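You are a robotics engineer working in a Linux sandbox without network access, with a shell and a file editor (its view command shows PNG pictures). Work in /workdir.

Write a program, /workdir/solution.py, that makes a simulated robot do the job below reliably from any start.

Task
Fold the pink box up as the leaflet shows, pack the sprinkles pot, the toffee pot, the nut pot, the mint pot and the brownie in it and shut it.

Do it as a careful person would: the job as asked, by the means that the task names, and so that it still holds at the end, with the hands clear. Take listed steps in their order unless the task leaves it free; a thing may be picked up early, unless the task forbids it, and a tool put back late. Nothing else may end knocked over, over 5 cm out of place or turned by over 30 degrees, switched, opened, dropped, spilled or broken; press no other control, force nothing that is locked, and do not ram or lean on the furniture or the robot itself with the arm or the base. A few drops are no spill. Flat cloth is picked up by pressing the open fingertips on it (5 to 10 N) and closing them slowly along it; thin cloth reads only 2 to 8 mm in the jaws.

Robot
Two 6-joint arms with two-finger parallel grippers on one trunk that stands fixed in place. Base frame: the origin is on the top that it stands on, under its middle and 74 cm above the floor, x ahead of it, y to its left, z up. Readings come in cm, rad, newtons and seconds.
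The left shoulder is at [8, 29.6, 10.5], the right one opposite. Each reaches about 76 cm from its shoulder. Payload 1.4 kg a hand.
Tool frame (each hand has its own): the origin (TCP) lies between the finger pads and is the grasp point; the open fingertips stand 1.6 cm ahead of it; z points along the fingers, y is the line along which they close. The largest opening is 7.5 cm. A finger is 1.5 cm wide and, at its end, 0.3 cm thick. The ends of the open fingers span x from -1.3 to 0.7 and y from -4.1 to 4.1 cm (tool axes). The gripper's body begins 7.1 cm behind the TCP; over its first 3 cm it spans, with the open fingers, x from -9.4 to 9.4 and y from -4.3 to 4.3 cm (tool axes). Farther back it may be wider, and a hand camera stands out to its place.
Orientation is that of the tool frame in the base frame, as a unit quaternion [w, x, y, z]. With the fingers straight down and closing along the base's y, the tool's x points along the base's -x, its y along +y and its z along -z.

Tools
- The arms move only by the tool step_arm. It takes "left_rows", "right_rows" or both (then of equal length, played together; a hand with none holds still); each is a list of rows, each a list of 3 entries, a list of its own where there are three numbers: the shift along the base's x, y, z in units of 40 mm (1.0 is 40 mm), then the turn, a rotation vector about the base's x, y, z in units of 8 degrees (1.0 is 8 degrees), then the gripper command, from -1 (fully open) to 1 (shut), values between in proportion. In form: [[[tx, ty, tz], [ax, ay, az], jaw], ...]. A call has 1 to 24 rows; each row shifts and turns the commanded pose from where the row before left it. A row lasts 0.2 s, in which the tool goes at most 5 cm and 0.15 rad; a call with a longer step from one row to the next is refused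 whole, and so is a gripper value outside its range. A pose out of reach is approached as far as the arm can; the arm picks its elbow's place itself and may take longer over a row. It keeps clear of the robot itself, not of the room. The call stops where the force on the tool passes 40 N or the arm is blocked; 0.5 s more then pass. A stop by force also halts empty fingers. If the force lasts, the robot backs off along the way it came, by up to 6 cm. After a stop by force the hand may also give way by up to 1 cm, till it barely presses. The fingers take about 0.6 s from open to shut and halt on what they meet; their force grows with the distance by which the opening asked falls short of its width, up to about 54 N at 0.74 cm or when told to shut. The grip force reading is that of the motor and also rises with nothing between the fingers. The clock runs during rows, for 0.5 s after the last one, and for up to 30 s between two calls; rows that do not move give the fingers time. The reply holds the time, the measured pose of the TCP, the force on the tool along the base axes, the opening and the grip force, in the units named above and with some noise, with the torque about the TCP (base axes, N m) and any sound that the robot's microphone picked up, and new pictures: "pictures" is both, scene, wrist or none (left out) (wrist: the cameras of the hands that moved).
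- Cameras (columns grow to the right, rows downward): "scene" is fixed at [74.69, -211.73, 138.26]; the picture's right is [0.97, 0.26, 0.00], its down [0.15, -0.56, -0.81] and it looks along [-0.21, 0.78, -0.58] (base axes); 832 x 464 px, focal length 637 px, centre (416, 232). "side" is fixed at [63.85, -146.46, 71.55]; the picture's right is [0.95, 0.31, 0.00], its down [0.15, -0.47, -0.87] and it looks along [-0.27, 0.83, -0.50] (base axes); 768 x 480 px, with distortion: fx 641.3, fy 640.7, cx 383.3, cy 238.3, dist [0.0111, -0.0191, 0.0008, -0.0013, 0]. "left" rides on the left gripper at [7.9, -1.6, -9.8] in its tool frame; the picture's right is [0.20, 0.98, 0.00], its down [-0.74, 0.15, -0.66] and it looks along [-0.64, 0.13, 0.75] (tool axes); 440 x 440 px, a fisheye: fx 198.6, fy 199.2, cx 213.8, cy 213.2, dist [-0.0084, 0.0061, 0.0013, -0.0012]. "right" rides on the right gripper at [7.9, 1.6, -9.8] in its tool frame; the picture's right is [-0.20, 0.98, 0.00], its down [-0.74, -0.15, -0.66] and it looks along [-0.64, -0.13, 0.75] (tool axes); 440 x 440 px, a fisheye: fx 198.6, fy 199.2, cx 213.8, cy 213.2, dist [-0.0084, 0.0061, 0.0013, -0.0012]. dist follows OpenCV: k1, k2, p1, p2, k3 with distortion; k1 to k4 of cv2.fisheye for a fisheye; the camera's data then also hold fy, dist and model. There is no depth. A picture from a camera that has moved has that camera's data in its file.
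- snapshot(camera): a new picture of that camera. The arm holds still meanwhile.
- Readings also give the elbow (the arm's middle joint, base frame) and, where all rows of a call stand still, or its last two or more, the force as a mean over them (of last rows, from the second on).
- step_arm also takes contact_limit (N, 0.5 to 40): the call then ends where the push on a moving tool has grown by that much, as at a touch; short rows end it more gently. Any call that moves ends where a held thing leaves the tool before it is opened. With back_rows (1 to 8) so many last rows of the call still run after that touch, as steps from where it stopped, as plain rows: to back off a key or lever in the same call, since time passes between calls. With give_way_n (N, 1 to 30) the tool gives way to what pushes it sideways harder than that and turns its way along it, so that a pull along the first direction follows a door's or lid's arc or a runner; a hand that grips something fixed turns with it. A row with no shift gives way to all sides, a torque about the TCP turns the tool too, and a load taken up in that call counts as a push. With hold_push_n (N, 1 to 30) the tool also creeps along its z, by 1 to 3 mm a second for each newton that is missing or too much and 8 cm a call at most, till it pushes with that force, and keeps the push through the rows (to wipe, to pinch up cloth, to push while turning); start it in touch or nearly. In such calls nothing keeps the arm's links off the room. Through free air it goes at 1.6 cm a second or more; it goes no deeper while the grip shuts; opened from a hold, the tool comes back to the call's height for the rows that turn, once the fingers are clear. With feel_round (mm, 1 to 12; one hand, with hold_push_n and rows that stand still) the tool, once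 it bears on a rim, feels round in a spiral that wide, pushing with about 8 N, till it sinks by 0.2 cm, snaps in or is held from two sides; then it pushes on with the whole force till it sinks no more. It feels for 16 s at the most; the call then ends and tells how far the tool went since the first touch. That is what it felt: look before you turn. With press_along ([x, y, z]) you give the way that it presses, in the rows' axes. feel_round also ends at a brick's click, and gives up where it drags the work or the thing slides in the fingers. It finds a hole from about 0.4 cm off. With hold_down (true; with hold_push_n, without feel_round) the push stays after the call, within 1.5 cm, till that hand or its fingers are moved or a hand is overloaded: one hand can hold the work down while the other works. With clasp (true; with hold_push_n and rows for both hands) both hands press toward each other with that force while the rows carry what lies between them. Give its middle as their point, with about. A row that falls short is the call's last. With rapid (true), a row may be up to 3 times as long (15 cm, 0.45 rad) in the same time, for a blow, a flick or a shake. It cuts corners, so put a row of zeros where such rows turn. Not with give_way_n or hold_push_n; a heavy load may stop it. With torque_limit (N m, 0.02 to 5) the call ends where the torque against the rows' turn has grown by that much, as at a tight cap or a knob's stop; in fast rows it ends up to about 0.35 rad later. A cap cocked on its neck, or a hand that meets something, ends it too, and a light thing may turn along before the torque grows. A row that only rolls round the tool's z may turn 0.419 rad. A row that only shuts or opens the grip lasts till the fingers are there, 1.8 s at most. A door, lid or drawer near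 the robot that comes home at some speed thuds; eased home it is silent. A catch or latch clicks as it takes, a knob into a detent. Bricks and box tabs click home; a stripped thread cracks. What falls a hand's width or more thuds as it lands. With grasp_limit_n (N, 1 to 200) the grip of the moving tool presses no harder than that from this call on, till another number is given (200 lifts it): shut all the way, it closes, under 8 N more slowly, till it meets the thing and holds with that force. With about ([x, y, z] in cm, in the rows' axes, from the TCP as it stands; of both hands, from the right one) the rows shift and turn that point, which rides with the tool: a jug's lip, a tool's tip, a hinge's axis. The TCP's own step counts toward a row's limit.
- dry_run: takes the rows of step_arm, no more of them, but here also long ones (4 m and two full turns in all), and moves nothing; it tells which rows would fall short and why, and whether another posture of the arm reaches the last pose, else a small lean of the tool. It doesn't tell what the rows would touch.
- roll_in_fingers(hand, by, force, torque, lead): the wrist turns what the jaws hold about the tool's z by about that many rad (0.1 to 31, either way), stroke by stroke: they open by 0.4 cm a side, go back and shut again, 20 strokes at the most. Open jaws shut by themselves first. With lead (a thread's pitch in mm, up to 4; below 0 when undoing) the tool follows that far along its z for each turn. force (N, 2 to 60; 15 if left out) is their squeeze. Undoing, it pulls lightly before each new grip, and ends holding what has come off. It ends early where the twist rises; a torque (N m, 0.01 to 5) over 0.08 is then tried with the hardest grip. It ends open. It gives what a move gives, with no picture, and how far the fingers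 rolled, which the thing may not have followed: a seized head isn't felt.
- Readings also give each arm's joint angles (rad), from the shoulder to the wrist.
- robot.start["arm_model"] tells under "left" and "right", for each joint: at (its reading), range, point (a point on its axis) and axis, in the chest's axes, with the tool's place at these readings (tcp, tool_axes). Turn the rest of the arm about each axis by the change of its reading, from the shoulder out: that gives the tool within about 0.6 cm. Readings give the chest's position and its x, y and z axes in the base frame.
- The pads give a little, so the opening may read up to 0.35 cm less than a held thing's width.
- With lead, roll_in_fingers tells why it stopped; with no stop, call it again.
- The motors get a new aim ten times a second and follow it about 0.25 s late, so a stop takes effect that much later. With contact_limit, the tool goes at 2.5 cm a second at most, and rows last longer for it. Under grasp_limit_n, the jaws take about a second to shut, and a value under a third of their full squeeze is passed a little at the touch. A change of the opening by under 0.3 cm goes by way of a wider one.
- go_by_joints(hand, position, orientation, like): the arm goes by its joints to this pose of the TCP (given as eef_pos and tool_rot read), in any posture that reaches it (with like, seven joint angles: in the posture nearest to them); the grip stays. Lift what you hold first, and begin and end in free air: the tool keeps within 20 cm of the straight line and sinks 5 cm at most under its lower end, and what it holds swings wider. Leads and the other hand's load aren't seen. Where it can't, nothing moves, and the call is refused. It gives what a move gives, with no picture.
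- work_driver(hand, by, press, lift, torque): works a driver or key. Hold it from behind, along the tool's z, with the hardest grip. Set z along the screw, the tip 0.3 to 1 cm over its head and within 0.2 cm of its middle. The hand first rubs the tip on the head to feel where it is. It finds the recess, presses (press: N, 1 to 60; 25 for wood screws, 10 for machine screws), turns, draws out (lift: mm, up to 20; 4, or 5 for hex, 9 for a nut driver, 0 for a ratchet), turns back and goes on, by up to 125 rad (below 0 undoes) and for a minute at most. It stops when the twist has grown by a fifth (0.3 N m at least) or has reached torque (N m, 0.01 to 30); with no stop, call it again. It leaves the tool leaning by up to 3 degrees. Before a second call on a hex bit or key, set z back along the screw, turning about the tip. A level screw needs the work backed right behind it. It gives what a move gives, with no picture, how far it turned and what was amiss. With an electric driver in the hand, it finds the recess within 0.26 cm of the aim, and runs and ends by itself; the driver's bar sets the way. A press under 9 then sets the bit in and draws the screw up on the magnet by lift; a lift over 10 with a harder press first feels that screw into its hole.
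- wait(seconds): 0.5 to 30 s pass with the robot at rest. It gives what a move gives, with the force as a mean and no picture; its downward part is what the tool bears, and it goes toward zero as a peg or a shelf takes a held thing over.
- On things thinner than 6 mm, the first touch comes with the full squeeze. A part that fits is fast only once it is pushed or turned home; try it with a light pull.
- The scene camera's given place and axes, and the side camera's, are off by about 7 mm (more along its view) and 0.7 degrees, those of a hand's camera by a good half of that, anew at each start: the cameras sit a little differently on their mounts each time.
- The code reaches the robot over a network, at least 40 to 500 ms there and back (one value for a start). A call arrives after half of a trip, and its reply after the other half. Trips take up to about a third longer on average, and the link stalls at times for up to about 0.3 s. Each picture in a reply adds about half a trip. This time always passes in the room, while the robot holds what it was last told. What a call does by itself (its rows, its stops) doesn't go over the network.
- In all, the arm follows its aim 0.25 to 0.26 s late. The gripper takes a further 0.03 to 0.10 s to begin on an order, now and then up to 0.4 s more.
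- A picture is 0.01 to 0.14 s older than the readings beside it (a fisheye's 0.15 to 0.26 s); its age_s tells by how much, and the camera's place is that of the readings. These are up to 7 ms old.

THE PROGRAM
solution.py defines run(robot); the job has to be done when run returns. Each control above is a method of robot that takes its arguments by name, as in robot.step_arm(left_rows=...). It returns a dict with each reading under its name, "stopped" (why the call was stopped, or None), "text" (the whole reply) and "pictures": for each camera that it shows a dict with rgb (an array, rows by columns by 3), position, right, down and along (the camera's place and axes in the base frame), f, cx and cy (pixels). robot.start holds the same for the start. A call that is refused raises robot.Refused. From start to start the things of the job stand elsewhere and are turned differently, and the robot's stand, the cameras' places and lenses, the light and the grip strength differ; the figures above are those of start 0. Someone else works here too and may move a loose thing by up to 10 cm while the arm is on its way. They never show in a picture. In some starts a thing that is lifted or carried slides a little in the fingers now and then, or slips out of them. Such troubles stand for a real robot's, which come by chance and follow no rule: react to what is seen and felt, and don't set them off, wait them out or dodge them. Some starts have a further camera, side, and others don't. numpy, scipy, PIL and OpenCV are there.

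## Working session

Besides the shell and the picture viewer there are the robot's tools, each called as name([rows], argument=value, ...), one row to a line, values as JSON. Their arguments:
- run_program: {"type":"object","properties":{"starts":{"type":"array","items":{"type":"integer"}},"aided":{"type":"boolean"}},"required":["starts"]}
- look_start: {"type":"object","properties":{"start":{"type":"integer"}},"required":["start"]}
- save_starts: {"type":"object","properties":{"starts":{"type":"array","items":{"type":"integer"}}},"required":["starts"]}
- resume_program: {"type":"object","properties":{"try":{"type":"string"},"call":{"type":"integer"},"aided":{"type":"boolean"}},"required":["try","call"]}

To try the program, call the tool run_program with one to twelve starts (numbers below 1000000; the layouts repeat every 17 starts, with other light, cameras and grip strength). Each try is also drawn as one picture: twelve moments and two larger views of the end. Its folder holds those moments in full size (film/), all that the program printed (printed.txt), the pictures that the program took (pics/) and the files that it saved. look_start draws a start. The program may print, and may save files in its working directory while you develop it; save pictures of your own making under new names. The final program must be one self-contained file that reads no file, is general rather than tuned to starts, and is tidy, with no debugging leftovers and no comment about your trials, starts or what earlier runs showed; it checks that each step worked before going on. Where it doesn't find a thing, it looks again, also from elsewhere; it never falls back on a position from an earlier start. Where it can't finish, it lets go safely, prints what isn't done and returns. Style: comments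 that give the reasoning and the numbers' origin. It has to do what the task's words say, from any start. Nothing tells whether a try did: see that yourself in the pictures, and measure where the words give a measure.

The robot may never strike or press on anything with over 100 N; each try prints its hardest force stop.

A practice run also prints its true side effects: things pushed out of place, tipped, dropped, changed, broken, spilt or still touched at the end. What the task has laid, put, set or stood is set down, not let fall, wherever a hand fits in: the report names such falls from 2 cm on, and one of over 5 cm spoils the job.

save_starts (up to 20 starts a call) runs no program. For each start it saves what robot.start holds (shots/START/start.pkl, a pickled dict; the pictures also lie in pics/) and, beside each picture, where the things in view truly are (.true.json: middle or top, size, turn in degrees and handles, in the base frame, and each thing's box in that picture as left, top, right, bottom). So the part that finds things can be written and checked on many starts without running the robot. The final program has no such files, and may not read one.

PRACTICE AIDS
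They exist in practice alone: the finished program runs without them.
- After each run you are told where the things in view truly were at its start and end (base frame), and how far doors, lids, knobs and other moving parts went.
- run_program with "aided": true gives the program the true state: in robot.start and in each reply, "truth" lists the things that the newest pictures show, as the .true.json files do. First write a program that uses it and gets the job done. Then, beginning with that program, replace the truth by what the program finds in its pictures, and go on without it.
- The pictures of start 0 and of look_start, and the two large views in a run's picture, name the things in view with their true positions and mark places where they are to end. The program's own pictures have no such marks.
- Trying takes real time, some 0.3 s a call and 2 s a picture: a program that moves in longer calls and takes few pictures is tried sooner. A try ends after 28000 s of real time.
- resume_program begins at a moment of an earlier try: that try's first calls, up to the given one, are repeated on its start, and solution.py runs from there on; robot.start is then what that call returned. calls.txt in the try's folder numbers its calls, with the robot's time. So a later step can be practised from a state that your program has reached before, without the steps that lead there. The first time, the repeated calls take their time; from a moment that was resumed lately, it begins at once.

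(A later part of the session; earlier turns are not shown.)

```bash
cd /workdir; cat src/30_fold.py
```

```text
# ---------------------------------------------------------------- looking at the box
def between(a, b, n=6):
    turn = wrap(bearing(b[1][:, 0]) - bearing(a[1][:, 0]))
    return [(a[0] + (b[0] - a[0]) * t, rot(Z, turn * t) @ a[1]) for t in np.arange(1, n + 1) / n]


def stands(h, box, cm=2.5):
    """Whether the box is at this place, give or take so much at its middle and at the lid's end."""
    return all(np.linalg.norm(h.at(0, y, 0) - box[0] - y * box[1][:, 1]) < cm for y in (0, 22))


def upright(p, tilt=0.0, roll=0.0):
    """Fingers down and tilted outward, camera toward the shoulder."""
    return rot(np.cross(outward(p), Z), tilt) @ frame(-Z, -outward(p)) @ rot(Z, roll)


def glance(h, x, y, z, roll=0.0, over=8.0):
    """A picture with the fingers over this point of the box."""
    p = h.at(x, y, z); h.travel(*hover(p, upright(p, 0 if roll else 12, roll), 0), 7.5, over=over, grasp_limit_n=200)
    return h.view()


def agreement(fits):
    """How much of the model's edges does show, over the least that a true fit gives (so 1 and more is good)."""
    fits = [f for f in fits if f]
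    if not fits: return 0
    hit, plain = (np.concatenate([f[key] for f in fits]) for key in ('hit', 'plain'))
    # A true fit finds 70 % of the outline against the table and 45 % of the rest, a false one 15 %.
    each = [f['hit'].mean() / 0.22 for f in fits if len(f['hit']) > 80]
    return min(each + [(hit * (1 + plain)).sum() / max(40, np.where(plain, 1.2, 0.28).sum())])


def locate(h, views, moved, least=1.0, **unsure):
    """Fit the box to these views. If it is not where it was left, search the pink in them and in the scene camera's. Returns whether it was there."""
    h.expect(**{name: guesses[0] for name, guesses in unsure.items()}); x, P = h.x.copy(), h.P.copy()
    if agreement(h.study(views, moved, **unsure)) > least: return True
    h.x, h.P = x.copy(), P.copy(); tried = []
    scene = View(h.picture(h.robot.snapshot(camera='scene')['pictures']['scene']))
    for box in pink_places(views[-1:] + [scene], h.angles, h.box(), 21, 100):
        h.x, h.P = x.copy(), P.copy(); h.put(box); good = agreement(h.study(views[-1:], (1.5, 4), **unsure))
        tried.append((good, h.box()) if good > 0.9 else (0, box))
    h.x, h.P = x, P; h.put(max(tried, key=lambda t: t[0])[1]); h.loosen(1.0, 3); DBG('   SEARCHED', [t[0] for t in tried])
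    return False


def look(h, y, z=11.0, moved=(1.0, 2.0), **unsure):
    """Look at the box from its left and from its right: one view alone leaves a wall's angle open."""
    h.expect(**{name: guesses[0] for name, guesses in unsure.items()})
    # A box that does not stand quite level never fits well, so the later looks ask less.
    for again, least in enumerate((1, 0.85, 0.65)):
        first = math.copysign(70, joints(*h.pose())[0][5])
        views = [glance(h, 0, y, z + 2 * again, roll) for roll in (first, -first)]
        if locate(h, views, moved, least, **unsure): return views
    raise GiveUp('the box is not to be seen')


def room(h, poses, enough=0.3):
    """How far these poses keep the joints from their stops (rad), and the hand from the table, the leaflet and the other arm (10 cm count as 1)."""
    least = min(enough, *[min(margin(p, R), (p[2] + (BODY @ R[2]).min() - 0.7) / 5, (h.off_leaflet(p + HULL @ R.T).min() - 1) / 10) for p, R, *_ in poses])
    return least if least < 0 else min(least, *[(h.off_other(p, R) - 1.5) / 10 for p, R, *_ in poses[::max(1, len(poses) // 5)]])


def best(h, plans, avoid=None):
    """Of several lists of poses, the index of the one that leaves the most room, also to these points; of equal ones, the first."""
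    def spared(plan): return 1 if avoid is None else min(off_hand(avoid, p, R).min() for p, R, *_ in plan) / 8
    rooms = [min(room(h, plan), spared(plan)) - 0.05 * i / len(plans) for i, plan in enumerate(plans)]; DBG('plan', where(), int(np.argmax(rooms)), round(max(rooms), 2))
    return int(np.argmax(rooms))


# ---------------------------------------------------------------- side walls
REACH = 1.7


def pinch_ear(h, side, press, lean):
    """One finger holds the side wall down with this force, the other takes the ear's end and tilts it up. At a lean of -2.3 degrees both bear alike."""
    name = 'earF' + 'LR'[side > 0]; angle = h.angles[name]; top = 44 - angle
    o, u = h.at(side * 10.8, -8.8, 0), h.dir(-Y); axis = np.cross(u, Z)
    def pose(cam, pitch, at, z, lean, gap, press=0.0):
        R = rot(axis, lean) @ rot(-u * np.sign(cam @ axis), pitch) @ frame(-Z, cam)
        tip = o + at * u + Z * (z + 0.45 * abs(R[2, 0]) + max(0, 0.3 * math.sin(math.radians(lean))))
        return loaded(tip + gap / 2 * rot(axis, lean) @ u - REACH * R[:, 2], R, -press * Z, tip)
    ways = [(h.dir(c * X), pitch) for pitch in (0, 8, -8, 16, -16) for c in (-side, side)]
    way = ways[best(h, [[pose(*w, -1, 4, -3, 7.4), pose(*w, -1, 0, top, 6)] for w in ways])]
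    p, R = pose(*way, -1, 1.3 + 5 * math.sin(math.radians(angle)), -3, 7.45)
    h.travel(p + 1.5 * Z, R, 7.45, over=7); h.settle(p, R)
    h.go(*pose(*way, -1, 0, lean, 7.45, press), speed=0.5, trimmed=True)
    h.go(*pose(*way, -1.2, 0, lean, 1 + 5.92 * math.cos(math.radians(angle)), press), 0, rest=3, grasp_limit_n=11 + press / 3, trimmed=True)
    gap = min(h.opening, 7)
    h.move([(*pose(*way, -1 + 0.6 * t, 0.35, top * t, gap - 0.8 * t, 12), 0) for t in (0.2, 0.4, 0.6, 0.8, 1)], turn=8, trimmed=True)
    p, R = h.pose(); h.go(p - 0.5 * R[:, 2] + 0.3 * Z, R, 7.5, grasp_limit_n=200)
    h.go(p - 3 * R[:, 2] + 3 * Z)


def lift_side(h, side, to):
    """Clamp the raised ear across its two edges: it is a lever for the side wall, and a handle for the blank."""
    wall, ear = 'side' + 'LR'[side > 0], 'earF' + 'LR'[side > 0]
    p = (side * 11.33, -8.8 - 3.5 * math.cos(math.radians(h.angles[ear])), 2.2)
    grips = [rot(-X, pitch) @ frame(-Z, Y) for pitch in (8, 14, 2, 20)]
    R = grips[best(h, [[h.on(wall, p, R), h.on(wall, p, R, to, **{wall: 62})] for R in grips])]
    q, Q = h.on(wall, p, R)
    h.travel(q + 3 * Z, Q, 6.5, over=7); h.settle(q + 0.4 * Z, Q, within=0.2)
    h.go(q, Q, trimmed=True); h.go(None, None, 0, rest=2, grasp_limit_n=40, trimmed=True)
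    if not stands(h, to, 0.1):
        h.move([(*h.on(wall, p, R, b), 0) for b in between(h.box(), to)], speed=1.5, turn=4, trimmed=True); h.put(to)
    h.move([(*h.on(wall, p, R, **{wall: a}), 0) for a in (10, 20, 30, 40, 50, 62, 50, 40, 30)], turn=6, trimmed=True)
    h.go(None, None, 6.5, grasp_limit_n=200, trimmed=True)
    q, Q = h.pose(); h.go(q - 5 * Q[:, 2])


WIDTH = {'side': 5.15, 'wing': 4.35, 'flap': 4.2}


def astride(name, along, pitch, cam, wall, hand, gap, depth=2.1):
    """A pose on the flat parent panel: the jaws lie astride this panel's free edge, turned about its crease by `hand`,
    and the outer pad's tip touches the panel, which is turned by `wall`, so deep below that edge."""
    at, axis = axis_of(name); out = np.cross(Z, axis)
    R = rot(axis, hand) @ frame(rot(Z, pitch) @ -out, cam * axis)
    tip = at + along * axis + rot(axis, wall) @ ((WIDTH[name[:4]] - depth) * out - CARD / 2 * Z)
    return tip + rot(axis, hand) @ Z * gap / 2 - REACH * R[:, 2], R


# The hand's lean and gap while the outer finger goes over the crease to the one that presses on the card; by the angle that the panel then has.
FLATTEN = {65: (10, 6.8), 70: (20, 6.1), 95: (30, 5.4), 115: (32, 4.7), 130: (32, 4.0), 143: (32, 3.2),
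           157: (29, 2.4), 161: (25, 2.15), 165: (21, 1.9), 171: (12, 1.9)}


def flatten(h, name, spots, peak):
    """Fold an upright panel to this angle, nearly flat on its parent: one finger holds that down, just beyond the panel's sweep."""
    at, axis = axis_of(name); out = np.cross(Z, axis); width = WIDTH[name[:4]]; c, B = h.box()
    anchor = min(width + 0.8, 7.0 - width * math.cos(math.radians(h.angles[name])))
    def pose(along, pitch, cam, lean, gap, z=0.0, press=0.0):
        R = rot(axis, lean) @ rot(out, pitch) @ frame(-Z, cam * axis)
        tip = at + along * axis - anchor * out + Z * (CARD / 2 + z + 0.45 * abs(R[2, 0]) + 0.3 * math.sin(math.radians(lean)))
        p = tip + gap / 2 * rot(axis, lean) @ out - REACH * R[:, 2]
        return (*loaded(c + B @ p, B @ R, -press * B @ (Z + 0.1 * out), c + B @ tip), gap)
    way = [w for angle, w in FLATTEN.items() if angle <= peak and not 0 < w[1] - FLATTEN[peak][1] < 0.4]
    grips = [(np.array([*spot, 0]) @ axis, pitch, cam) for spot in spots for pitch in (0, 10, -10, 20, -20) for cam in (1, -1)]
    grip = grips[best(h, [[pose(*g, 0, 7.5, 6)] + [pose(*g, *w) for w in way] for g in grips])]
    h.travel(*pose(*grip, 0, 7.5, 9), grasp_limit_n=25); h.settle(*pose(*grip, 0, 7.5, 0.8), within=0.2, speed=2)
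    h.go(*pose(*grip, 0, 7.5, 0, 16), rest=1, trimmed=True)
    for w in way:
        h.go(*pose(*grip, *w, 0, 20), turn=8, trimmed=True)
    PEEK(h)
    h.move([], rest=3)
    h.move([pose(*grip, *w, 0, 16) for w in way[-2::-1]] + [pose(*grip, 0, 7.5, 0, 8), pose(*grip, 0, 7.5, 9)], turn=8, trimmed=True)


def fold_side(h, side):
    """Clamp the half-raised side wall and fold it flat on the base, since it springs back by about 75 degrees."""
    wall = 'side' + 'LR'[side > 0]
    up = [(a, a, CARD) for a in np.linspace(45, 153, 11)]
    def pose(grip, *how): return h.on('base', *astride(wall, *grip, *how))
    grips = [(side * 3.2, side * pitch, -side) for pitch in (15, 22, 30, 38)]
    grip = grips[best(h, [[pose(g, 45, 45, 3, -0.6)] + [pose(g, *w) for w in up] for g in grips])]
    # The lower finger goes in just under the wall's edge.
    q, Q = pose(grip, 45, 45, CARD); normal = h.dir(-side, 0, 1) / math.sqrt(2); gap = 4.0
    edge = h.on(wall, (side * 13.8, 0, 0), Q)[0]
    start = q + normal * ((edge - q) @ normal - 0.5 + gap / 2) + 0.4 * Q[:, 2]
    h.travel(start - 4 * Q[:, 2], Q, gap, over=7); h.settle(start - 3 * Q[:, 2], Q, within=0.2)
    h.go(start, Q, speed=1.5, trimmed=True)
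    h.move([(start + (q - start) / 2, Q, 2.0), (q, Q, 0)], speed=0.5, rest=2, grasp_limit_n=40, trimmed=True)
    h.move([(*pose(grip, *w), 0) for w in up + up[-2:3:-1]], turn=6, trimmed=True)
    h.go(None, None, 3, grasp_limit_n=200, trimmed=True)
    q, Q = h.pose(); h.go(q - 5 * Q[:, 2])


def tipped(box, hinge, degrees):
    """The box's pose when it is turned about the crease at this y, which stays on the table."""
    c, B = box; at = c + B @ [0, hinge, 0]; H = rot(B[:, 0], degrees)
    return at + H @ (c - at), H @ B


def carry(h, *stations, spots=(0, -5, 5), depth=2.6):
    """Hold the box by a side wall and take it through these poses, each a list of small steps."""
    plans = []
    for side in (-1, 1):
        wall = 'side' + 'LR'[side > 0]
        for y in spots:
            for pitch in (10, 25, 18, -5, -20):
                for cam in (Y, -Y):
                    p, R = (side * (13.8 + REACH - depth), y, CARD / 2), frame(rot(Z, side * pitch) @ (-side * X), cam)
                    plans.append([h.on(wall, p, R, b) for b in [h.box()] + sum(stations, [])])
    (q, Q), *way = plans[best(h, plans)]
    h.travel(q - (depth + 1) * Q[:, 2], Q, 3.5, grasp_limit_n=200); h.go(q, Q, speed=1.5)
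    h.go(None, None, 0, rest=2, grasp_limit_n=200)
    for steps in stations:
        h.move([(*w, 0) for w in way[:len(steps)]], speed=1.5, turn=4, rest=1); way = way[len(steps):]
    h.put(stations[-1][-1])
    h.go(None, None, 3)
    q, Q = h.pose(); h.go(q - (depth + 2.4) * Q[:, 2])


# ---------------------------------------------------------------- the second hand
def call_helper(g, h, x, y):
    """Bring the other hand over this point of the box, and let it see the box for itself."""
    h.draw_in(h.plan.waiting[0]); g.hear(h); g.draw_in(bearing(g.at(-x, y, 0) - SHOULDER))
    views = [g.view()]
    for back, z in ((8, 14), (2, 10.5)):
        p = g.at(-x, y, z); p -= back * outward(p)
        g.travel(*hover(p, upright(p, 20), 0), over=7); views.append(g.view())
    g.learn_mount(views); g.grey = colour_cast(views); x, P = g.x.copy(), g.P.copy()
    if agreement(g.study(views, (0, 0))) < 0.8:
        g.x, g.P = x, P
        raise Stopped('the other hand does not find the box')


def hold_down(g, h, x, y, force=14, tilt=36, roll=0):
    """The other hand presses on this point of the card, so that the box stays where it is."""
    call_helper(g, h, x, y)
    tip = g.at(-x, y, CARD)
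    R = upright(tip, tilt, roll); p = tip - min(FINGERS[:4] @ R.T, key=lambda q: q[2])
    g.move([(p + 6.5 * Z, R, 0), (p + 2.5 * Z, R, 0)], speed=2, grasp_limit_n=200); g.note_lag()
    g.go(p, R, speed=0.7, trimmed=True); g.go(*loaded(p, R, -force * Z, tip), speed=0.7, turn=2, rest=2, trimmed=True)


def let_go(g):
    p, R = g.pose(); g.go(p + 0.5 * Z, R, speed=1.0, turn=3); g.go(p + 7 * Z, R); g.draw_in()


# ---------------------------------------------------------------- ears
# The edges of the shut fingers in tool axes, from the tip 5 cm up, as the hand's camera shows them.
FINGERS = np.array([(x, side * (0.3 + 0.2 * d), 1.6 - d) for d in np.arange(0, 5.1, 0.25)
                    for x in (-0.7 - 0.65 * d, 0.7 + 0.08 * d) for side in (-1, 1)])


def touch(point, push, R, depth):
    """The TCP's place when the shut fingers, reaching so far below this point of an upright card's
    top edge, touch it from behind; and the slope of the side that touches."""
    rim = (FINGERS - TIP * Z) @ R.T
    near = (rim[rim[:, 2] < depth] @ push).max()
    return point - depth * Z - near * push - TIP * R[:, 2], (near - (rim[:4] @ push).max()) / depth


def fold_ear(h, side, end, peak):
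    """Push the ear round with the shut fingers, far past square."""
    ear, wall = 'ear' + 'FB'[end > 0] + 'LR'[side > 0], 'side' + 'LR'[side > 0]; start = h.angles[ear]
    def path(tilt, roll, swing):
        way, slopes = [], []
        for a in (start - 16, *np.linspace(start, peak, 12)):
            # The push ends as on a wall at 73 degrees: farther out it would bend the wall's crease open again.
            point, A = h.on(ear, (side * 13.5, end * 13.1, 0), np.eye(3), **{ear: a, wall: np.interp(a, (110, peak), (h.angles[wall], 73))})
            R = upright(point, tilt, roll + side * end * swing * (a - peak / 2))
            p, slope = touch(point, unit(A[:, 2] * [1, 1, 0]), R, 2.4)
            way.append((p, R)); slopes.append(slope)
        return room(h, [(way[0][0] + 3.5 * Z, way[0][1])] + way, 0.2) - 0.2 * np.mean(slopes[4:]) - 0.0005 * abs(tilt), way
    _, way = max((path(tilt, roll, swing) for tilt in (-10, 0, 10, 20, 30) for roll in (-80, -40, 0, 40, 80) for swing in (-0.4, 0, 0.4)), key=lambda w: w[0])
    p, R = way[0]
    h.travel(p + 3.5 * Z, R, 0, grasp_limit_n=200)
    h.move([(*q, 0) for q in way], speed=1.5, rest=1); h.trim(*way[-1], speed=1)
    h.move([(*q, 0) for q in way[-2:5:-1]] + [(*hover(*way[6], 7), 0)], speed=2)


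# ---------------------------------------------------------------- the front wall
def across(h, y, z, gap, lean, push=(0.0, 0.0), pitch=22):
    """Jaws along the box, with the tip of the leading pad at this place and pushing so hard (y, z)."""
    R = h.box()[1] @ rot(X, lean) @ rot(-Y, pitch) @ frame(-Z, -X); tip = h.at(0.3, y, z + 0.17)
    ahead = h.dir(rot(X, lean) @ Y)
    return (*loaded(tip - gap / 2 * ahead - REACH * R[:, 2], R, h.dir(0, *push), tip), gap)


def on_front(panel, y, z, front, top=0.0, inner=0.0):
    """Where this point of the flat blank's middle line gets to, and the normal of the panel's outside."""
    Rs, ts = placements(dict(front=front, top=top, inner=inner)); k = NAMES.index(panel)
    return Rs[k] @ [0, y, z] + ts[k], -Rs[k][:, 2]


def square_side(h, side, y=-6.0):
    """Push a side wall upright and let it come back slowly: the crease's friction then keeps it as steep as it can rest."""
    wall = 'side' + 'LR'[side > 0]
    def path(tilt, roll):
        way, slopes = [], []
        for a in np.linspace(52, 104, 7):
            point, _ = h.on(wall, (side * 13.8, y, 0), np.eye(3), **{wall: a}); R = upright(point, tilt, roll)
            p, slope = touch(point, h.dir(-side * X), R, 1.4)
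            way.append((p, R, 0)); slopes.append(slope)
        return room(h, [(way[0][0] + 3.5 * Z, way[0][1])] + way, 0.2) - 0.2 * np.mean(slopes) - 0.0005 * abs(tilt), way
    _, way = max((path(tilt, roll) for tilt in (-30, -20, -10, 0, 10, 20) for roll in range(-100, 101, 20)), key=lambda w: w[0])
    p, R, _ = way[0]
    h.travel(p + 3.5 * Z, R, 0, grasp_limit_n=200)
    h.move(way, speed=1.5, rest=1)
    h.move(way[-2:1:-1], speed=0.2); PEEK(h)
    h.withdraw(0, 5)


class SideHold:
    """The other hand holds its near side wall and presses it on the table; its readings tell if the box slides."""
    def __init__(s, g, y=3.5):
        s.g, s.y, s.p = g, y, (-(13.8 + REACH - 2.8), y, CARD / 2)
        grips = [frame(rot(Z, -pitch) @ X, cam) for pitch in (30, 35, 25) for cam in (Y, -Y)]
        s.R = grips[best(g, [[g.on('sideL', s.p, R), g.on('sideL', s.p, R, sideL=90)] for R in grips])]
        q, Q = g.on('sideL', s.p, s.R)
        g.travel(q - 4 * Q[:, 2], Q, 4.0, grasp_limit_n=200); g.go(q, Q, speed=1.5); g.note_lag()
        g.go(q, Q, 0, rest=2, trimmed=True); s.stand(g.angles['sideL'])

    def stand(s, degrees, force=24):
        g = s.g; way = [g.on('sideL', s.p, s.R, sideL=a) for a in np.linspace(g.angles['sideL'], degrees, 4)[1:]]
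        g.move([(*loaded(*w, -force * Z, g.at(-8.65, s.y, 0)), 0) for w in way], speed=1.0, turn=4, rest=1, trimmed=True)
        g.expect(2, sideL=degrees)

    def crease(s, h):
        """The point of the wall's crease under the jaws, and the crease's bearing, as the first hand sees them."""
        s.g.read(h.reply); p, R = s.g.pose(); R = R @ s.R.T
        return MIRROR @ (p + R @ [-8.65 - s.p[0], 0, 0]), bearing(MIRROR @ R[:, 1])

    def tie(s, h): s.tied = h.box(), s.crease(h)

    def follow(s, h):
        ((c, B), (p0, a0)), (p, a) = s.tied, s.crease(h); H = rot(Z, a - a0)
        h.put((p + H @ (c - p0), H @ B)); DBG('      follow', B.T @ (h.box()[0] - c), round(a - a0, 1))


def roll_front(h, hold):
    """Push the front wall up against the side that the other hand holds, press the inner wall over the ears, and squeeze the two together."""
    gap = 4.1
    def under(front, lean, gap, more=0.0):
        edge, _ = on_front('inner', -19.8, 0, front); ahead, down = rot(X, lean) @ Y, rot(X, lean) @ -Z
        depth = min(1.5, (edge[2] - 0.55 - gap * ahead[2]) / -down[2])
        tip = edge + depth * down - (0.3 + 0.2 * depth) * ahead + more * Y
        return across(h, tip[1], tip[2], gap, lean)
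    def on_inner(bend):
        top = min(0.85 * bend, 85)
        return on_front('inner', np.interp(bend, (40, 90, 180), (-18.3, -18.7, -18.4)), 0, 90.5, top, bend - top)[0]
    def over(ahead, down):
        lean = max(3, 18 - ahead / 5)
        return across(h, on_inner(ahead)[1] - 0.3 * np.clip((100 - ahead) / 20, 0, 1), on_inner(down)[2], gap if ahead < 60 else 5.2, lean)
    def bent():
        p, R = h.pose(); c, B = h.box(); tip = B.T @ (p + REACH * R[:, 2] - c) + (h.opening / 2 + 0.3) * Y
        return math.degrees(math.atan2(tip[1] + 9.15, tip[2] - 5.5))
    def step(pose): h.track([pose], most=36); hold.follow(h)
    def bend_to(goal):
        for _ in range(14):
            bend = max(0, bent()); DBG('      bend', round(bend))
            if bend > goal: return
            step(over(bend + 18, bend + np.interp(bend, (30, 80), (4, 14))))
        raise Stopped('the inner wall does not go over')
    hold.tie(h); start = h.angles['front']; p, R, _ = under(start, 24, 0, -1.5)
    h.travel(p + 0.3 * Z, R, 0, over=9)
    for front, lean, opening in ((start, 24, 0), (start / 2 + 23, 23, 0), (46, 22, 0), (58, 20, gap), (72, 20, gap)): step(under(front, lean, opening))
    PEEK(h); hold.stand(95); h.read(hold.g.reply); hold.follow(h); PEEK(h)
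    step(under(82, 20, gap)); step(over(0, 0)); bend_to(84)
    # The fold has pushed the free side's ear into the tray, where it would wedge the wall. Rocking lets it slide back.
    for stroke in range(9):
        bias = h.bias; h.press([over(72, 72)], speed=0.6); h.bias = bias; h.press([over(96, 96)], speed=0.6)
        if stroke > 1 and h.force[2] < 10: break
    bend_to(97)
    g = hold.g; p, R = g.pose(); g.go(p, R, speed=1, turn=3); g.go(None, None, 2.5); PEEK(h)
    for bend in (112, 126, 140):
        tip = on_inner(bend); h.track([across(h, tip[1], tip[2], tip[1] + 9.45, 0)], most=38, grasp_limit_n=40); PEEK(h)
    for force in (20, 26, 30, 26, 30):
        for z in (2.0, 1.5): h.track([across(h, -6.7, z, 2.7, 0)], most=38, grasp_limit_n=200)
        # The tabs ride over the base to their slots and lift the fold as they do, so the hand must not bear down yet.
        p, R = h.pose(); h.go(p, R, rest=1); h.grip(200); PEEK(h)
        # The jaws have drawn the box to where its front, at y = -9.3, lies on the outer pad.
        p, R = h.pose(); c, B = h.box(); h.put((c + B[:, 1] * ((p - c) @ B[:, 1] + 9.3 - max(0.97, h.opening) / 2), B))
        if h.opening > 1.25: continue
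        # Rocked about the fold's outer corner, the inner fingertip draws the inner wall down, and the tabs into their slots.
        h.grip(30); h.note_lag(); z = (h.pose()[0] - across(h, -8.33, 0, 0.97, 0)[0])[2]
        for lean, down in ((0, force), (7, force), (14, force), (0, 0)):
            t = math.radians(lean); p, R, _ = across(h, -8.33, z - 0.97 * math.sin(t), 0.97 * math.cos(t) + 3.9 * math.sin(t), -lean, (0, -down))
            h.press([(p, R, 0)], speed=0.5, turn=3, rest=1); PEEK(h)
        # A wall that has not caught springs open and bears on both pads.
        h.press([(None, None, 1.7)], rest=2, grasp_limit_n=200); PEEK(h)
        if h.squeeze < 1.2: break
    else: raise Stopped('the tabs do not catch in their slots')
    h.go(None, None, 4); h.withdraw(0, 6); PEEK(h)


def seat_tabs(h):
    """Press on the fold's inner crease till both tabs are heard to click into their slots."""
    for y, force in ((-8.5, 24), (-8.3, 28), (-8.7, 28), (-8.1, 30), (-8.5, 32), (-8.9, 30)):
        if h.clicks + h.other.clicks >= 2: break
        h.settle(*across(h, y, 6.2, 0, 0), within=0.1, speed=1.5); h.go(*across(h, y, 5.3, 0, 0), speed=0.5, trimmed=True)
        h.press([across(h, y, 5.45, 0, 0, (0, -force))], speed=0.5, turn=2, rest=2); PEEK(h)
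        h.go(*across(h, y, 5.6, 0, 0), speed=0.5, turn=2, trimmed=True); h.withdraw(0, 2)
    return h.clicks + h.other.clicks >= 2
```

```bash
cd /workdir; cat src/10_vision.py src/28_fallen.py; ls -d runs/*start{10,27,44,61,78,95} 2>/dev/null
```

```text
# ---------------------------------------------------------------- cameras
class Camera:
    """A picture with its lens; R (columns: right, down, along) and p place it."""

    def __init__(s, pic):
        s.rgb = pic['rgb']
        s.p = np.array(pic['position'], float)
        u, _, vt = np.linalg.svd(np.stack([pic['right'], pic['down'], pic['along']], 1).astype(float))
        s.R = u @ vt
        s.f = np.array([pic['f'], pic.get('fy', pic['f'])])
        s.c = np.array([pic['cx'], pic['cy']])
        s.model, s.k = pic.get('model'), pic.get('dist')

    def lens(s, Q):
        """Pixels of points in the camera's axes, by OpenCV's models. These are cut off far outside the picture, where they fold back."""
        x, y, z = np.moveaxis(Q, -1, 0)
        if s.model == 'fisheye':
            r = np.hypot(x, y) + 1e-9
            angle = np.arctan2(r, z)
            scale = angle / r * np.polyval([*s.k[::-1], 1], np.minimum(angle ** 2, 2.0))
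            a, b = x * scale, y * scale
        else:
            a, b = x / np.maximum(z, 1e-3), y / np.maximum(z, 1e-3)
            if s.model == 'radial':
                k1, k2, p1, p2, k3 = s.k
                r2 = np.minimum(a * a + b * b, 1.5)
                scale = np.polyval([k3, k2, k1, 1], r2)
                a, b = (a * scale + 2 * p1 * a * b + p2 * (r2 + 2 * a * a),
                        b * scale + 2 * p2 * a * b + p1 * (r2 + 2 * b * b))
        return np.stack([a, b], -1) * s.f + s.c

    def project(s, P):
        return s.lens((np.asarray(P, float) - s.p) @ s.R)

    def local_rays(s, uv):
        """The directions, in the fisheye's axes, in which these pixels look."""
        want = (np.asarray(uv, float) - s.c) / s.f
        ab = want.copy()
        for _ in range(6):
            angle = np.linalg.norm(ab, axis=-1, keepdims=True) + 1e-9
            Q = np.concatenate([ab / angle * np.sin(angle), np.cos(angle)], -1)
            ab += want - (s.lens(Q) - s.c) / s.f
        return Q


class View(Camera):
    """A picture's brightness and colours, and the part of it that is open to the scene."""

    def __init__(s, pic):
        super().__init__(pic)
        im = s.rgb.astype(np.float32)
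        s.light = cv2.GaussianBlur(im.mean(2), (0, 0), 0.7)
        s.pink = cv2.GaussianBlur(im[..., 0] + im[..., 2] - 2 * im[..., 1], (0, 0), 0.8)
        # Colour ratios do not change with the light's strength.
        r, g, b = np.moveaxis(np.log(cv2.GaussianBlur(im, (0, 0), 1.2) + 6), 2, 0)
        s.rose, s.yellow = r + b - 2 * g, r + g - 2 * b
        s.open = np.zeros(s.light.shape, np.float32)
        s.open[2:-2, 2:-2] = 1
        if s.model == 'fisheye':
            # The fisheye's picture is a disc.
            s.open *= cv2.circle(np.zeros_like(s.open), tuple(np.round(s.c).astype(int)), 214, 1, -1)

    def block(s, polygons):
        for polygon in polygons:
            cv2.fillPoly(s.open, [np.round(polygon).astype(np.int32)], 0)


def sample(image, uv):
    """The image's values at any array of pixels; cv2.remap wants them in short rows."""
    shape, uv = np.shape(uv)[:-1], np.asarray(uv, np.float32).reshape(-1, 2)
    rows = np.vstack([uv, np.zeros((-len(uv) % 256, 2), np.float32)]).reshape(-1, 256, 2)
    values = cv2.remap(image, rows[..., 0], rows[..., 1], cv2.INTER_LINEAR, borderMode=cv2.BORDER_REPLICATE)
    return values.reshape(256 * len(rows), -1)[:len(uv)].reshape(shape + image.shape[2:])


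def hand_outline(view, grow=0.45):
    """Picture polygons that the hand itself covers: each finger, by its sections (z, x from and to, thickness), and the body."""
    sections = ((1.6 + grow, -1.3, 0.7, 0.3), (-1, -2.8, 1.0, 1.2), (-4, -5, 1.4, 2.2), (-7, -6, 1.8, 3.2))
    finger = np.array([(x, view.opening / 2 + y, z) for z, x0, x1, thick in sections
                       for x in (x0 - grow, x1 + grow) for y in (-grow, thick + grow)])
    fingers = [view.project(finger * [1, side, 1] @ view.tool_R.T + view.tool_p) for side in (-1, 1)]
    body = np.array([(-104, 72), (121, 62), (121, 137), (86, 227), (-44, 227), (-104, 132)]) + view.c
    return [cv2.convexHull(uv.astype(np.float32))[:, 0] for uv in fingers] + [body]


# The corner of a fingertip that stands highest in the hand camera's picture: tool axes, y from the pad.
APEX = np.array([0.6, 0.15, 1.6])


def find_apex(view, guess):
    """The topmost point of the dark finger near this pixel, or None if the ground behind it is dark too."""
    k = 4
    us, vs = np.meshgrid(np.arange(-22, 22, 1 / k), np.arange(-18, 26, 1 / k))
    patch = sample(view.light, np.stack([us, vs], -1) + guess)
    dark, bright = np.percentile(patch[-10 * k:], 12), np.percentile(patch[:8 * k], 40)
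    n, label, stats, _ = cv2.connectedComponentsWithStats((patch < 0.6 * dark + 0.4 * bright).astype(np.uint8))
    if bright < 1.7 * dark + 10 or n < 2:
        return None
    rows, cols = np.nonzero(label == 1 + np.argmax(stats[1:, 4]))
    top = rows < rows.min() + 2 * k
    # A fingertip is narrow; anything wider has merged with a shadow.
    if rows.min() == 0 or np.ptp(cols[top]) > 7 * k or np.ptp(cols[rows < rows.min() + 8 * k]) > 13 * k:
        return None
    return guess + [us[0, 0] + cols[top].mean() / k, vs[0, 0] + rows.min() / k]


# ---------------------------------------------------------------- the box's model
# Box frame: origin on the table under the middle of the base, +y toward the lid, z up.
# All sizes are measured in the hand camera's pictures of the flat blank.
CARD = 0.3


def make_panels():
    """name -> (parent, point on the crease, direction from the crease to the free edge, outline)."""
    def both(*half):
        return [*half, *[(-x, y) for x, y in half[::-1]]]

    panels = {
        'base': (None, None, None, both((8.65, -9.15), (8.65, 9.15))),
        'front': ('base', (0, -9.15), (0, -1), both((8.65, -14.27), (8.65, -9.15))),
        'top': ('front', (0, -14.27), (0, -1), both((8.3, -14.94), (8.35, -14.27))),
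        'inner': ('top', (0, -14.94), (0, -1),
                  both((3.05, -19.8), (3.1, -20.1), (6.3, -20.1), (6.35, -19.8), (8.05, -19.8), (8.3, -14.94))),
        'back': ('base', (0, 9.15), (0, 1), both((8.65, 9.15), (8.65, 14.28))),
        'lid': ('back', (0, 14.28), (0, 1), both((8.25, 14.28), (8.25, 31.6))),
        'flap': ('lid', (0, 31.6), (0, 1), both((7.75, 31.6), (7.0, 35.8)))}
    wall = np.array([(8.65, -8.8), (13.8, -8.8), (13.8, 8.8), (8.65, 8.8)])
    ear = np.array([(9.05, 8.8), (13.6, 8.8), (13.6, 12.75), (12.65, 14.72), (9.05, 14.72)])
    wing = np.array([(8.25, 14.85), (9.0, 15.0), (10.0, 15.65), (10.8, 16.5), (11.8, 18.0), (12.6, 19.6), (12.6, 29.3), (8.25, 31.0)])
    for side, n in ((-1, 'L'), (1, 'R')):
        panels['side' + n] = 'base', (side * 8.65, 0), (side, 0), wall * [side, 1]
        panels['earF' + n] = 'side' + n, (0, -8.8), (0, -1), ear * [side, -1]
        panels['earB' + n] = 'side' + n, (0, 8.8), (0, 1), ear * [side, 1]
        panels['wing' + n] = 'lid', (side * 8.25, 0), (side, 0), wing * [side, 1]
    return panels


PANELS = make_panels()
NAMES = list(PANELS)
CREASES = NAMES[1:]
SLOTS = [[(side * 2.92, -8.73), (side * 6.53, -8.73), (side * 6.53, -8.28), (side * 2.92, -8.28)] for side in (-1, 1)]
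# A map of the flat blank, of so many cells a cm and from this corner on, tells which panel lies where.
GRID, CORNER = 20, np.array([-15.0, -21.0])


def make_map():
    ids = np.full((58 * GRID, 30 * GRID), -1, np.int16)
    for i, polygon in [(i, PANELS[n][3]) for i, n in enumerate(NAMES)] + [(-1, slot) for slot in SLOTS]:
        cv2.fillPoly(ids, [np.round((np.array(polygon) - CORNER) * GRID).astype(np.int32)], i)
    return ids


ID_MAP = make_map()


def panel_at(xy):
    ij = np.round(np.clip((np.asarray(xy) - CORNER) * GRID, 0, np.array(ID_MAP.shape[::-1]) - 1)).astype(int)
    return ID_MAP[ij[..., 1], ij[..., 0]]


# An edge is a cut, a crease that shows as a dark line, or the fold that is the finished front wall's outline.
CUT, LINE, FOLD = range(3)


def make_edges(step=0.45):
    """Points along every outline: panel, place, outward normal and kind."""
    edges = []
    for i, polygon, sense in [(i, PANELS[n][3], 1) for i, n in enumerate(NAMES)] + [(0, slot, -1) for slot in SLOTS]:
        corners = np.array(polygon, float)
        nexts = np.roll(corners, -1, 0)
        sense *= np.sign(np.sum(corners[:, 0] * nexts[:, 1] - corners[:, 1] * nexts[:, 0]))
        for a, b in zip(corners, nexts):
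            if np.linalg.norm(b - a) < 0.4:
                continue
            normal, count = sense * unit([b[1] - a[1], a[0] - b[0]]), max(1, int(np.linalg.norm(b - a) / step))
            for q in a + np.outer((np.arange(count) + 0.5) / count, b - a):
                j = panel_at(q + 0.1 * normal)
                if j < 0:
                    edges.append([i, *q, *normal, CUT])
                elif {NAMES[i], NAMES[j]} == {'front', 'top'}:
                    edges.append([i, *q, *normal, FOLD])
                # The two creases of the front wall's top lie too close together to be told apart as lines.
                elif PANELS[NAMES[j]][0] == NAMES[i] != 'top':
                    edges.append([i, *q, *normal, LINE])
    edges = np.array(edges)
    return edges[:, 0].astype(int), edges[:, 1:3], edges[:, 3:5], edges[:, 5].astype(int)


E_PANEL, E_XY, E_NORMAL, E_KIND = make_edges()
FACE_XY = np.mgrid[-14:15:1.0, -20:36:1.0].reshape(2, -1).T + 0.01
FACE_XY = FACE_XY[panel_at(FACE_XY) >= 0]


def axis_of(name):
    """A point on this panel's crease, and the crease's direction, on the flat blank."""
    _, at, out, _ = PANELS[name]
    return np.array([*at, CARD / 2]), np.array([out[1], -out[0], 0.0])


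def descendants(name):
    """The numbers of this panel and of all that hang on it."""
    family = [name]
    for n in NAMES:
        if PANELS[n][0] in family:
            family.append(n)
    return [NAMES.index(n) for n in family]


def placements(angles):
    """Rotation and shift of each panel (flat place -> box frame) for these crease angles in degrees."""
    Rs, ts = [np.eye(3)], [np.zeros(3)]
    for name in CREASES:
        k, (at, axis) = NAMES.index(PANELS[name][0]), axis_of(name)
        H = rot(axis, angles.get(name, 0.0))
        Rs.append(Rs[k] @ H)
        ts.append(Rs[k] @ (at - H @ at) + ts[k])
    return np.array(Rs), np.array(ts)


def folded(Rs, ts, panel, xy, z=CARD / 2):
    """Where points of the flat blank get to with their panels."""
    return np.einsum('nij,nj->ni', Rs[panel], np.column_stack([xy, np.broadcast_to(z, len(xy))])) + ts[panel]


def card_points(angles, names=NAMES):
    """Points along these panels' edges and all over their faces, in the box frame."""
    panel = np.r_[E_PANEL, panel_at(FACE_XY)]
    return folded(*placements(angles), panel, np.vstack([E_XY, FACE_XY]))[np.isin(panel, [NAMES.index(n) for n in names])]


# ---------------------------------------------------------------- laying the model on a picture
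def first_hit(Rs, ts, eye, rays):
    """Distance along the rays to the nearest card face, and its panel (-1: none)."""
    origin, d = np.einsum('kji,kj->ki', Rs, eye - ts), np.einsum('kji,nj->kni', Rs, rays)
    dz = np.where(np.abs(d[..., 2]) < 1e-6, 1e-6, d[..., 2])
    nearest = np.full(dz.shape, np.inf)
    for face in (0.0, CARD / 2, CARD):
        t = (face - origin[:, 2:3]) / dz
        hit = (t > 0) & (panel_at(origin[:, None, :2] + t[..., None] * d[..., :2]) == np.arange(len(Rs))[:, None])
        nearest = np.where(hit, np.minimum(nearest, t), nearest)
    return nearest.min(0), np.where(np.isfinite(nearest.min(0)), nearest.argmin(0), -1)


def edge_points(view, R, p, angles):
    """The model's edges that the camera (R, p in the box frame) would see. Plain ones have no card behind them."""
    def pixels(points):
        return view.lens((points - p) @ R)

    Rs, ts = placements(angles)
    eye = np.einsum('nji,nj->ni', Rs[E_PANEL], p - ts[E_PANEL])
    # Where a cut along the flutes shows, the pink ends at the far face of the card; a cut across them is not pink.
    facing = (np.sum((eye[:, :2] - E_XY) * E_NORMAL, 1) > 0) & (E_KIND == CUT) & (np.abs(E_NORMAL[:, 0]) < 0.7)
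    z = np.where(E_KIND == FOLD, CARD / 2, CARD * ((eye[:, 2] > CARD / 2) ^ facing))
    P = folded(Rs, ts, E_PANEL, E_XY, z)
    uv, distance = pixels(P), np.linalg.norm(P - p, axis=1)
    tangent = pixels(folded(Rs, ts, E_PANEL, E_XY + 0.1 * E_NORMAL[:, ::-1] * [-1, 1], z)) - uv
    size = np.linalg.norm(tangent, axis=1) + 1e-9
    n = tangent[:, ::-1] * [-1, 1] / size[:, None]
    n *= np.where(np.sum(n * (pixels(folded(Rs, ts, E_PANEL, E_XY - 0.3 * E_NORMAL)) - uv), 1) > 0, -1, 1)[:, None]
    # A fold's outline lies half the card's thickness outside its axis.
    rim = uv + n * np.where(E_KIND == FOLD, CARD / 2 * view.f[0] / distance, 0)[:, None]
    k = np.flatnonzero((sample(view.open, rim) > 0.99) & (((P - p) @ R)[:, 2] > 0.2 * distance) & (size > 0.12))
    _, within = first_hit(Rs, ts, p, view.local_rays(uv[k] - 1.0 * n[k]) @ R.T)
    far, behind = first_hit(Rs, ts, p, view.local_rays(rim[k] + 1.5 * n[k]) @ R.T)
    shows = (within == E_PANEL[k]) & np.choose(E_KIND[k], [far > distance[k] + 0.2, True, behind < 0])
    k = k[shows]
    return dict(k=k, P=P[k], uv=rim[k], n=n[k], plain=(behind[shows] < 0) & (E_KIND[k] != LINE), Rs=Rs, ts=ts)


def search(view, edges, reach):
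    """How many pixels along each normal, within this reach, the best edge in the picture lies, and its weight."""
    fine, plain, line = reach < 6, edges['plain'], E_KIND[edges['k']] == LINE
    step = 0.5 if fine else 1.0
    offsets, pad = np.arange(-reach - 3, reach + 3 + 1e-6, step), round(3 / step)
    uv = edges['uv'][:, None] + offsets[None, :, None] * edges['n'][:, None]

    def profile(image):
        values = sample(image, uv)
        return lambda d: values[:, pad + round(d / step):len(offsets) - pad + round(d / step)]

    pink, light, free = profile(view.pink), profile(view.light), profile(view.open)
    # Scores are in units of a clear edge: the pink falls by half, a line is 6 % darker, two faces differ by 8 %.
    level = light(-2) + 8
    on_card = pink(-2) / level > 0.18
    score = (pink(-1) - pink(1)) / np.maximum(pink(-3), 15) * on_card * (pink(3) < 0.7 * pink(-3)) / 0.5 * plain[:, None]
    if fine:
        shade = np.where(line[:, None], (light(-3) + light(3) - 2 * light(0)) / 0.12, np.abs(light(-1) - light(1)) / 0.08)
        score[~plain] = (shade / level * on_card * (pink(2) / (light(2) + 8) > 0.18))[~plain]
    score *= np.minimum(free(-2), free(2)) > 0.99
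    # Of clear edges the nearest; then up to its peak, and between the samples by a parabola.
    offsets, row = offsets[pad:-pad], np.arange(len(score))
    i = np.clip(np.argmax(np.minimum(score, 1.5) * (1 - 0.3 * (offsets / reach) ** 2) + 0.01 * score, 1), 1, len(offsets) - 2)
    for _ in range(3):
        i = np.clip(i + (score[row, i + 1] > score[row, i]) - (score[row, i - 1] > score[row, i]), 1, len(offsets) - 2)
    a, b, c = score[row, i - 1], score[row, i], score[row, i + 1]
    good = (b > 0.4) & (b >= a) & (b >= c)
    return offsets[i] + step * 0.5 * (a - c) / np.minimum(a - 2 * b + c, -1e-6) * good, good * np.minimum(b, 1) * np.where(plain, 1, 0.6)


def fit_card(view, R, p, angles, cov):
    """The change of camera pose (box frame) and crease angles that lays the model on the picture; cov is their spread beforehand."""
    x, prior = np.zeros(len(cov)), np.linalg.inv(cov)
    for reach in (30, 22, 14, 8, 5, 3, 2.5):
        e = edge_points(view, R, p, angles)
        if len(e['k']) < 8:
            return None
        d, w = search(view, e, reach)
        # G: pixels across the edge for a cm in space; J: the same for each unknown.
        Q = (e['P'] - p) @ R
        G = np.stack([np.sum((view.lens(Q + 0.01 * a) - view.lens(Q)) * e['n'], 1) / 0.01 for a in np.eye(3)], 1) @ R.T
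        columns = [np.cross(G, e['P'] - p), -G]
        for name in CREASES:
            k, (at, axis) = NAMES.index(name), axis_of(name)
            swing = np.cross(e['Rs'][k] @ axis, e['P'] - e['Rs'][k] @ at - e['ts'][k])
            columns.append((np.sum(G * swing, 1) * np.isin(E_PANEL[e['k']], descendants(name)))[:, None])
        J, dx, noise = np.hstack(columns), np.zeros(len(x)), max(reach / 8, 0.5)
        # Ever narrower weights shed the false edges.
        for wide in (6, 3, 2, 1.5, 1.2, 1.2):
            W = w / (1 + ((d - J @ dx) / (noise * wide)) ** 2) ** 2 / (2 * noise) ** 2
            A = J.T @ (J * W[:, None]) + prior
            dx = np.linalg.solve(A, J.T @ (W * d) - prior @ x)
        x, R, p = x + dx, exp(dx[:3]) @ R, p + dx[3:6]
        angles = {name: angles[name] + math.degrees(a) for name, a in zip(CREASES, dx[6:])}
    hit = (w > 0) & (np.abs(d - J @ dx) < 1.2)
    # An outline against the table nearly always shows; a crease or an edge against other card often does not.
    score = np.where(e['plain'], np.where(hit, 1.0, -1.0), np.where(hit, 0.6, -0.25)).sum()
    return dict(x=x, cov=np.linalg.inv(A), hit=hit, plain=e['plain'], score=score, R=R, p=p, angles=angles, e=e)


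# ---------------------------------------------------------------- a pot that has fallen
# A pot as discs (radius, from, to along its axis): lid, label, foot, and the tub in two halves.
POT = ((2.3, 0.85, 1.35), (1.85, 1.35, 1.37), (1.8, -1.35, -1.23), (2.05, -0.2, 0.85), (1.87, -1.23, -0.2))


def middle_height(axis):
    """How high a pot's middle is when it touches the table with its axis (toward the lid) like this."""
    return max(r * math.hypot(*axis[:2]) - end * axis[2] for r, *ends in POT[:3] for end in ends)


def pot_parts(eye, rays, places, axis):
    """For a pot at each of these places, what each ray meets first: 0 the ground, 1 the lid, 2 its label, 3 the foot, 4 the tub."""
    o, rays, axis = [a.astype(np.float32) for a in (eye - places - middle_height(axis) * Z, rays, axis)]
    up, rise = (o @ axis)[:, None], rays @ axis + 1e-6
    a, b, c = 1 - rise ** 2 + 1e-6, o @ rays.T - up * rise, (o * o).sum(1)[:, None] - up ** 2
    part, nearest = np.zeros(b.shape, np.int8), np.full(b.shape, np.inf, np.float32)
    for k, (r, low, high) in enumerate(POT):
        root, s, t = np.sqrt(np.maximum(b * b - a * (c - r * r), 0)), (low - up) / rise, (high - up) / rise
        near, far = np.maximum((-b - root) / a, np.minimum(s, t)), np.minimum((root - b) / a, np.maximum(s, t))
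        first = (near < far) & (near < nearest)
        part[first], nearest[first] = min(k + 1, 4), near[first]
    return part


def rays_round(h, v, p, others):
    """The rays round this place that meet nothing known, and for each its whiteness and two differences of colour."""
    A = frame(p + 2 * Z - v.p, v.R[:, 0]); P = p + 2 * Z + ground((0, 0), 5.0, 0.2) @ A.T
    rays = (P - v.p) / np.linalg.norm(P - v.p, axis=-1, keepdims=True); uv = v.project(P); r, g, b = colours(v, uv)
    keep = (sample(v.open, uv) > 0.99) & (rays @ v.R[:, 2] > 0) & (h.off_leaflet(v.p - rays * v.p[2] / rays[..., 2:]) > 0.5)
    for other in others: keep &= np.linalg.norm(np.cross(rays, other.p + 1.6 * Z - v.p), axis=-1) > 0.7 * SIZE[other.kind]
    if keep[15:36, 15:36].mean() < 0.7: return None
    return rays[keep], np.stack([whiteness(r, g, b), 2 * (r - b), 3 * (r - g)], -1)[keep]


def lay_pot(h, views, p, others):
    """The pot near this place, upright, upside down or on its side, whose parts each show the most even colour in the nearest views."""
    seen = [(v.p, rays_round(h, v, p, others)) for v in sorted(views, key=lambda v: np.linalg.norm(v.p - p))]
    seen = [(eye, *patch) for eye, patch in seen if patch][:4]

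    def best_place(axis, centre, half, step):
        places = ground(centre, half, step).reshape(-1, 3); gain = np.zeros(len(places))
        for eye, rays, look in seen:
            part, look = pot_parts(eye, rays, places, axis), look - np.median(look, 0)
            for k in range(5):
                mask = (part == k).astype(np.float32); n = mask.sum(1, keepdims=True) + 1e-3
                mean = mask @ look / n; spread = mask @ look ** 2 / n - mean ** 2
                # The lid and the foot are whiter than the ground by 0.5 at least. A pixel's grain is 0.07.
                if k in (1, 3): spread[:, 0] += np.maximum(0.5 - mean[:, 0], 0) ** 2
                gain += (n * np.log((look.var(0) + 0.005) / (spread + 0.005))).sum(1) / len(rays) / len(seen)
        return Thing('pot', places[gain.argmax()], 0.0, gain.max(), axis)

    # On its side, the taper lifts the axis by 13 degrees, and less than 0.88 of a level rim is to be seen.
    axes = [Z, -Z] + ([] if spot(h, views, p, 1.5, {'pot': 1}, 0.89) else [unit(heading(a) + 0.23 * Z) for a in range(0, 360, 24)])
    rough = sorted((best_place(axis, p, 2.0, 0.5) for axis in axes), key=lambda t: -t.score)[:4]
    return max((best_place(rot(Z, turn) @ t.axis, t.p, 0.4, 0.2) for t in rough for turn in (-8, 0, 8)), key=lambda t: t.score)
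runs/076_start44
runs/077_start61
runs/078_start78
```

```bash
cd /workdir; grep -n "round_leaflet" src/20_hand.py; for r in 076_start44 077_start61 078_start78; do echo $r; tail -2 runs/$r/printed.txt; grep -E 'FAILED|survey' runs/$r/log.txt | cut -c1-250| head; done
```

```text
204:    def round_leaflet(s, poses):
231:        across = s.round_leaflet([a] + across)
076_start44
   survey [pot(12.9,13.1,-12|0.98), pot(69.6,-5.5,-12|0.97), pot(61.8,7.1,-12|0.94), brownie(70.0,14.4,97|0.90)]
   survey [pot(12.9,13.1,-12|0.98), pot(69.6,-5.4,-12|0.97), pot(61.8,7.1,-12|0.96), brownie(70.1,14.4,96|0.92), pot(88.8,-4.7,-12|0.81)]
077_start61
              ~~~~~~^~~~~~~~~~~~~~~~~~~~~~~~~~~~~~~~~~~~~~~~~~~~~~~
TypeError: can't multiply sequence by non-int of type 'numpy.bool'
   survey [pot(12.9,13.3,-12|0.98), pot(69.7,-5.6,-12|0.97), pot(61.9,7.0,-12|0.93), brownie(70.4,14.2,96|0.86), pot(88.1,-4.8,-12|0.74)]
FAILED move_thing was stopped: a pot has not got to its place
   survey [pot(12.8,19.2,-12|0.97), pot(5.3,19.4,-12|0.96), brownie(79.6,-13.2,3|0.94), pot(78.6,7.0,-12|0.89), pot(78.2,14.2,-12|0.83)]
FAILED move_thing was stopped: a pot has not got to its place
   survey [pot(12.9,19.2,-12|0.97), brownie(79.6,-13.2,4|0.97), pot(5.4,19.4,-12|0.95), pot(78.2,6.7,-12|0.89), pot(78.2,14.2,-12|0.83)]
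078_start78
   survey [pot(69.6,-5.4,-12|0.98), pot(12.8,13.2,-12|0.98), pot(61.9,7.2,-12|0.92), brownie(70.2,14.5,95|0.88)]
   survey [pot(12.9,13.2,-12|0.98), pot(69.6,-5.4,-12|0.97), pot(61.9,7.2,-12|0.95), brownie(70.2,14.5,96|0.91), pot(89.1,-4.7,-12|0.76)]
```

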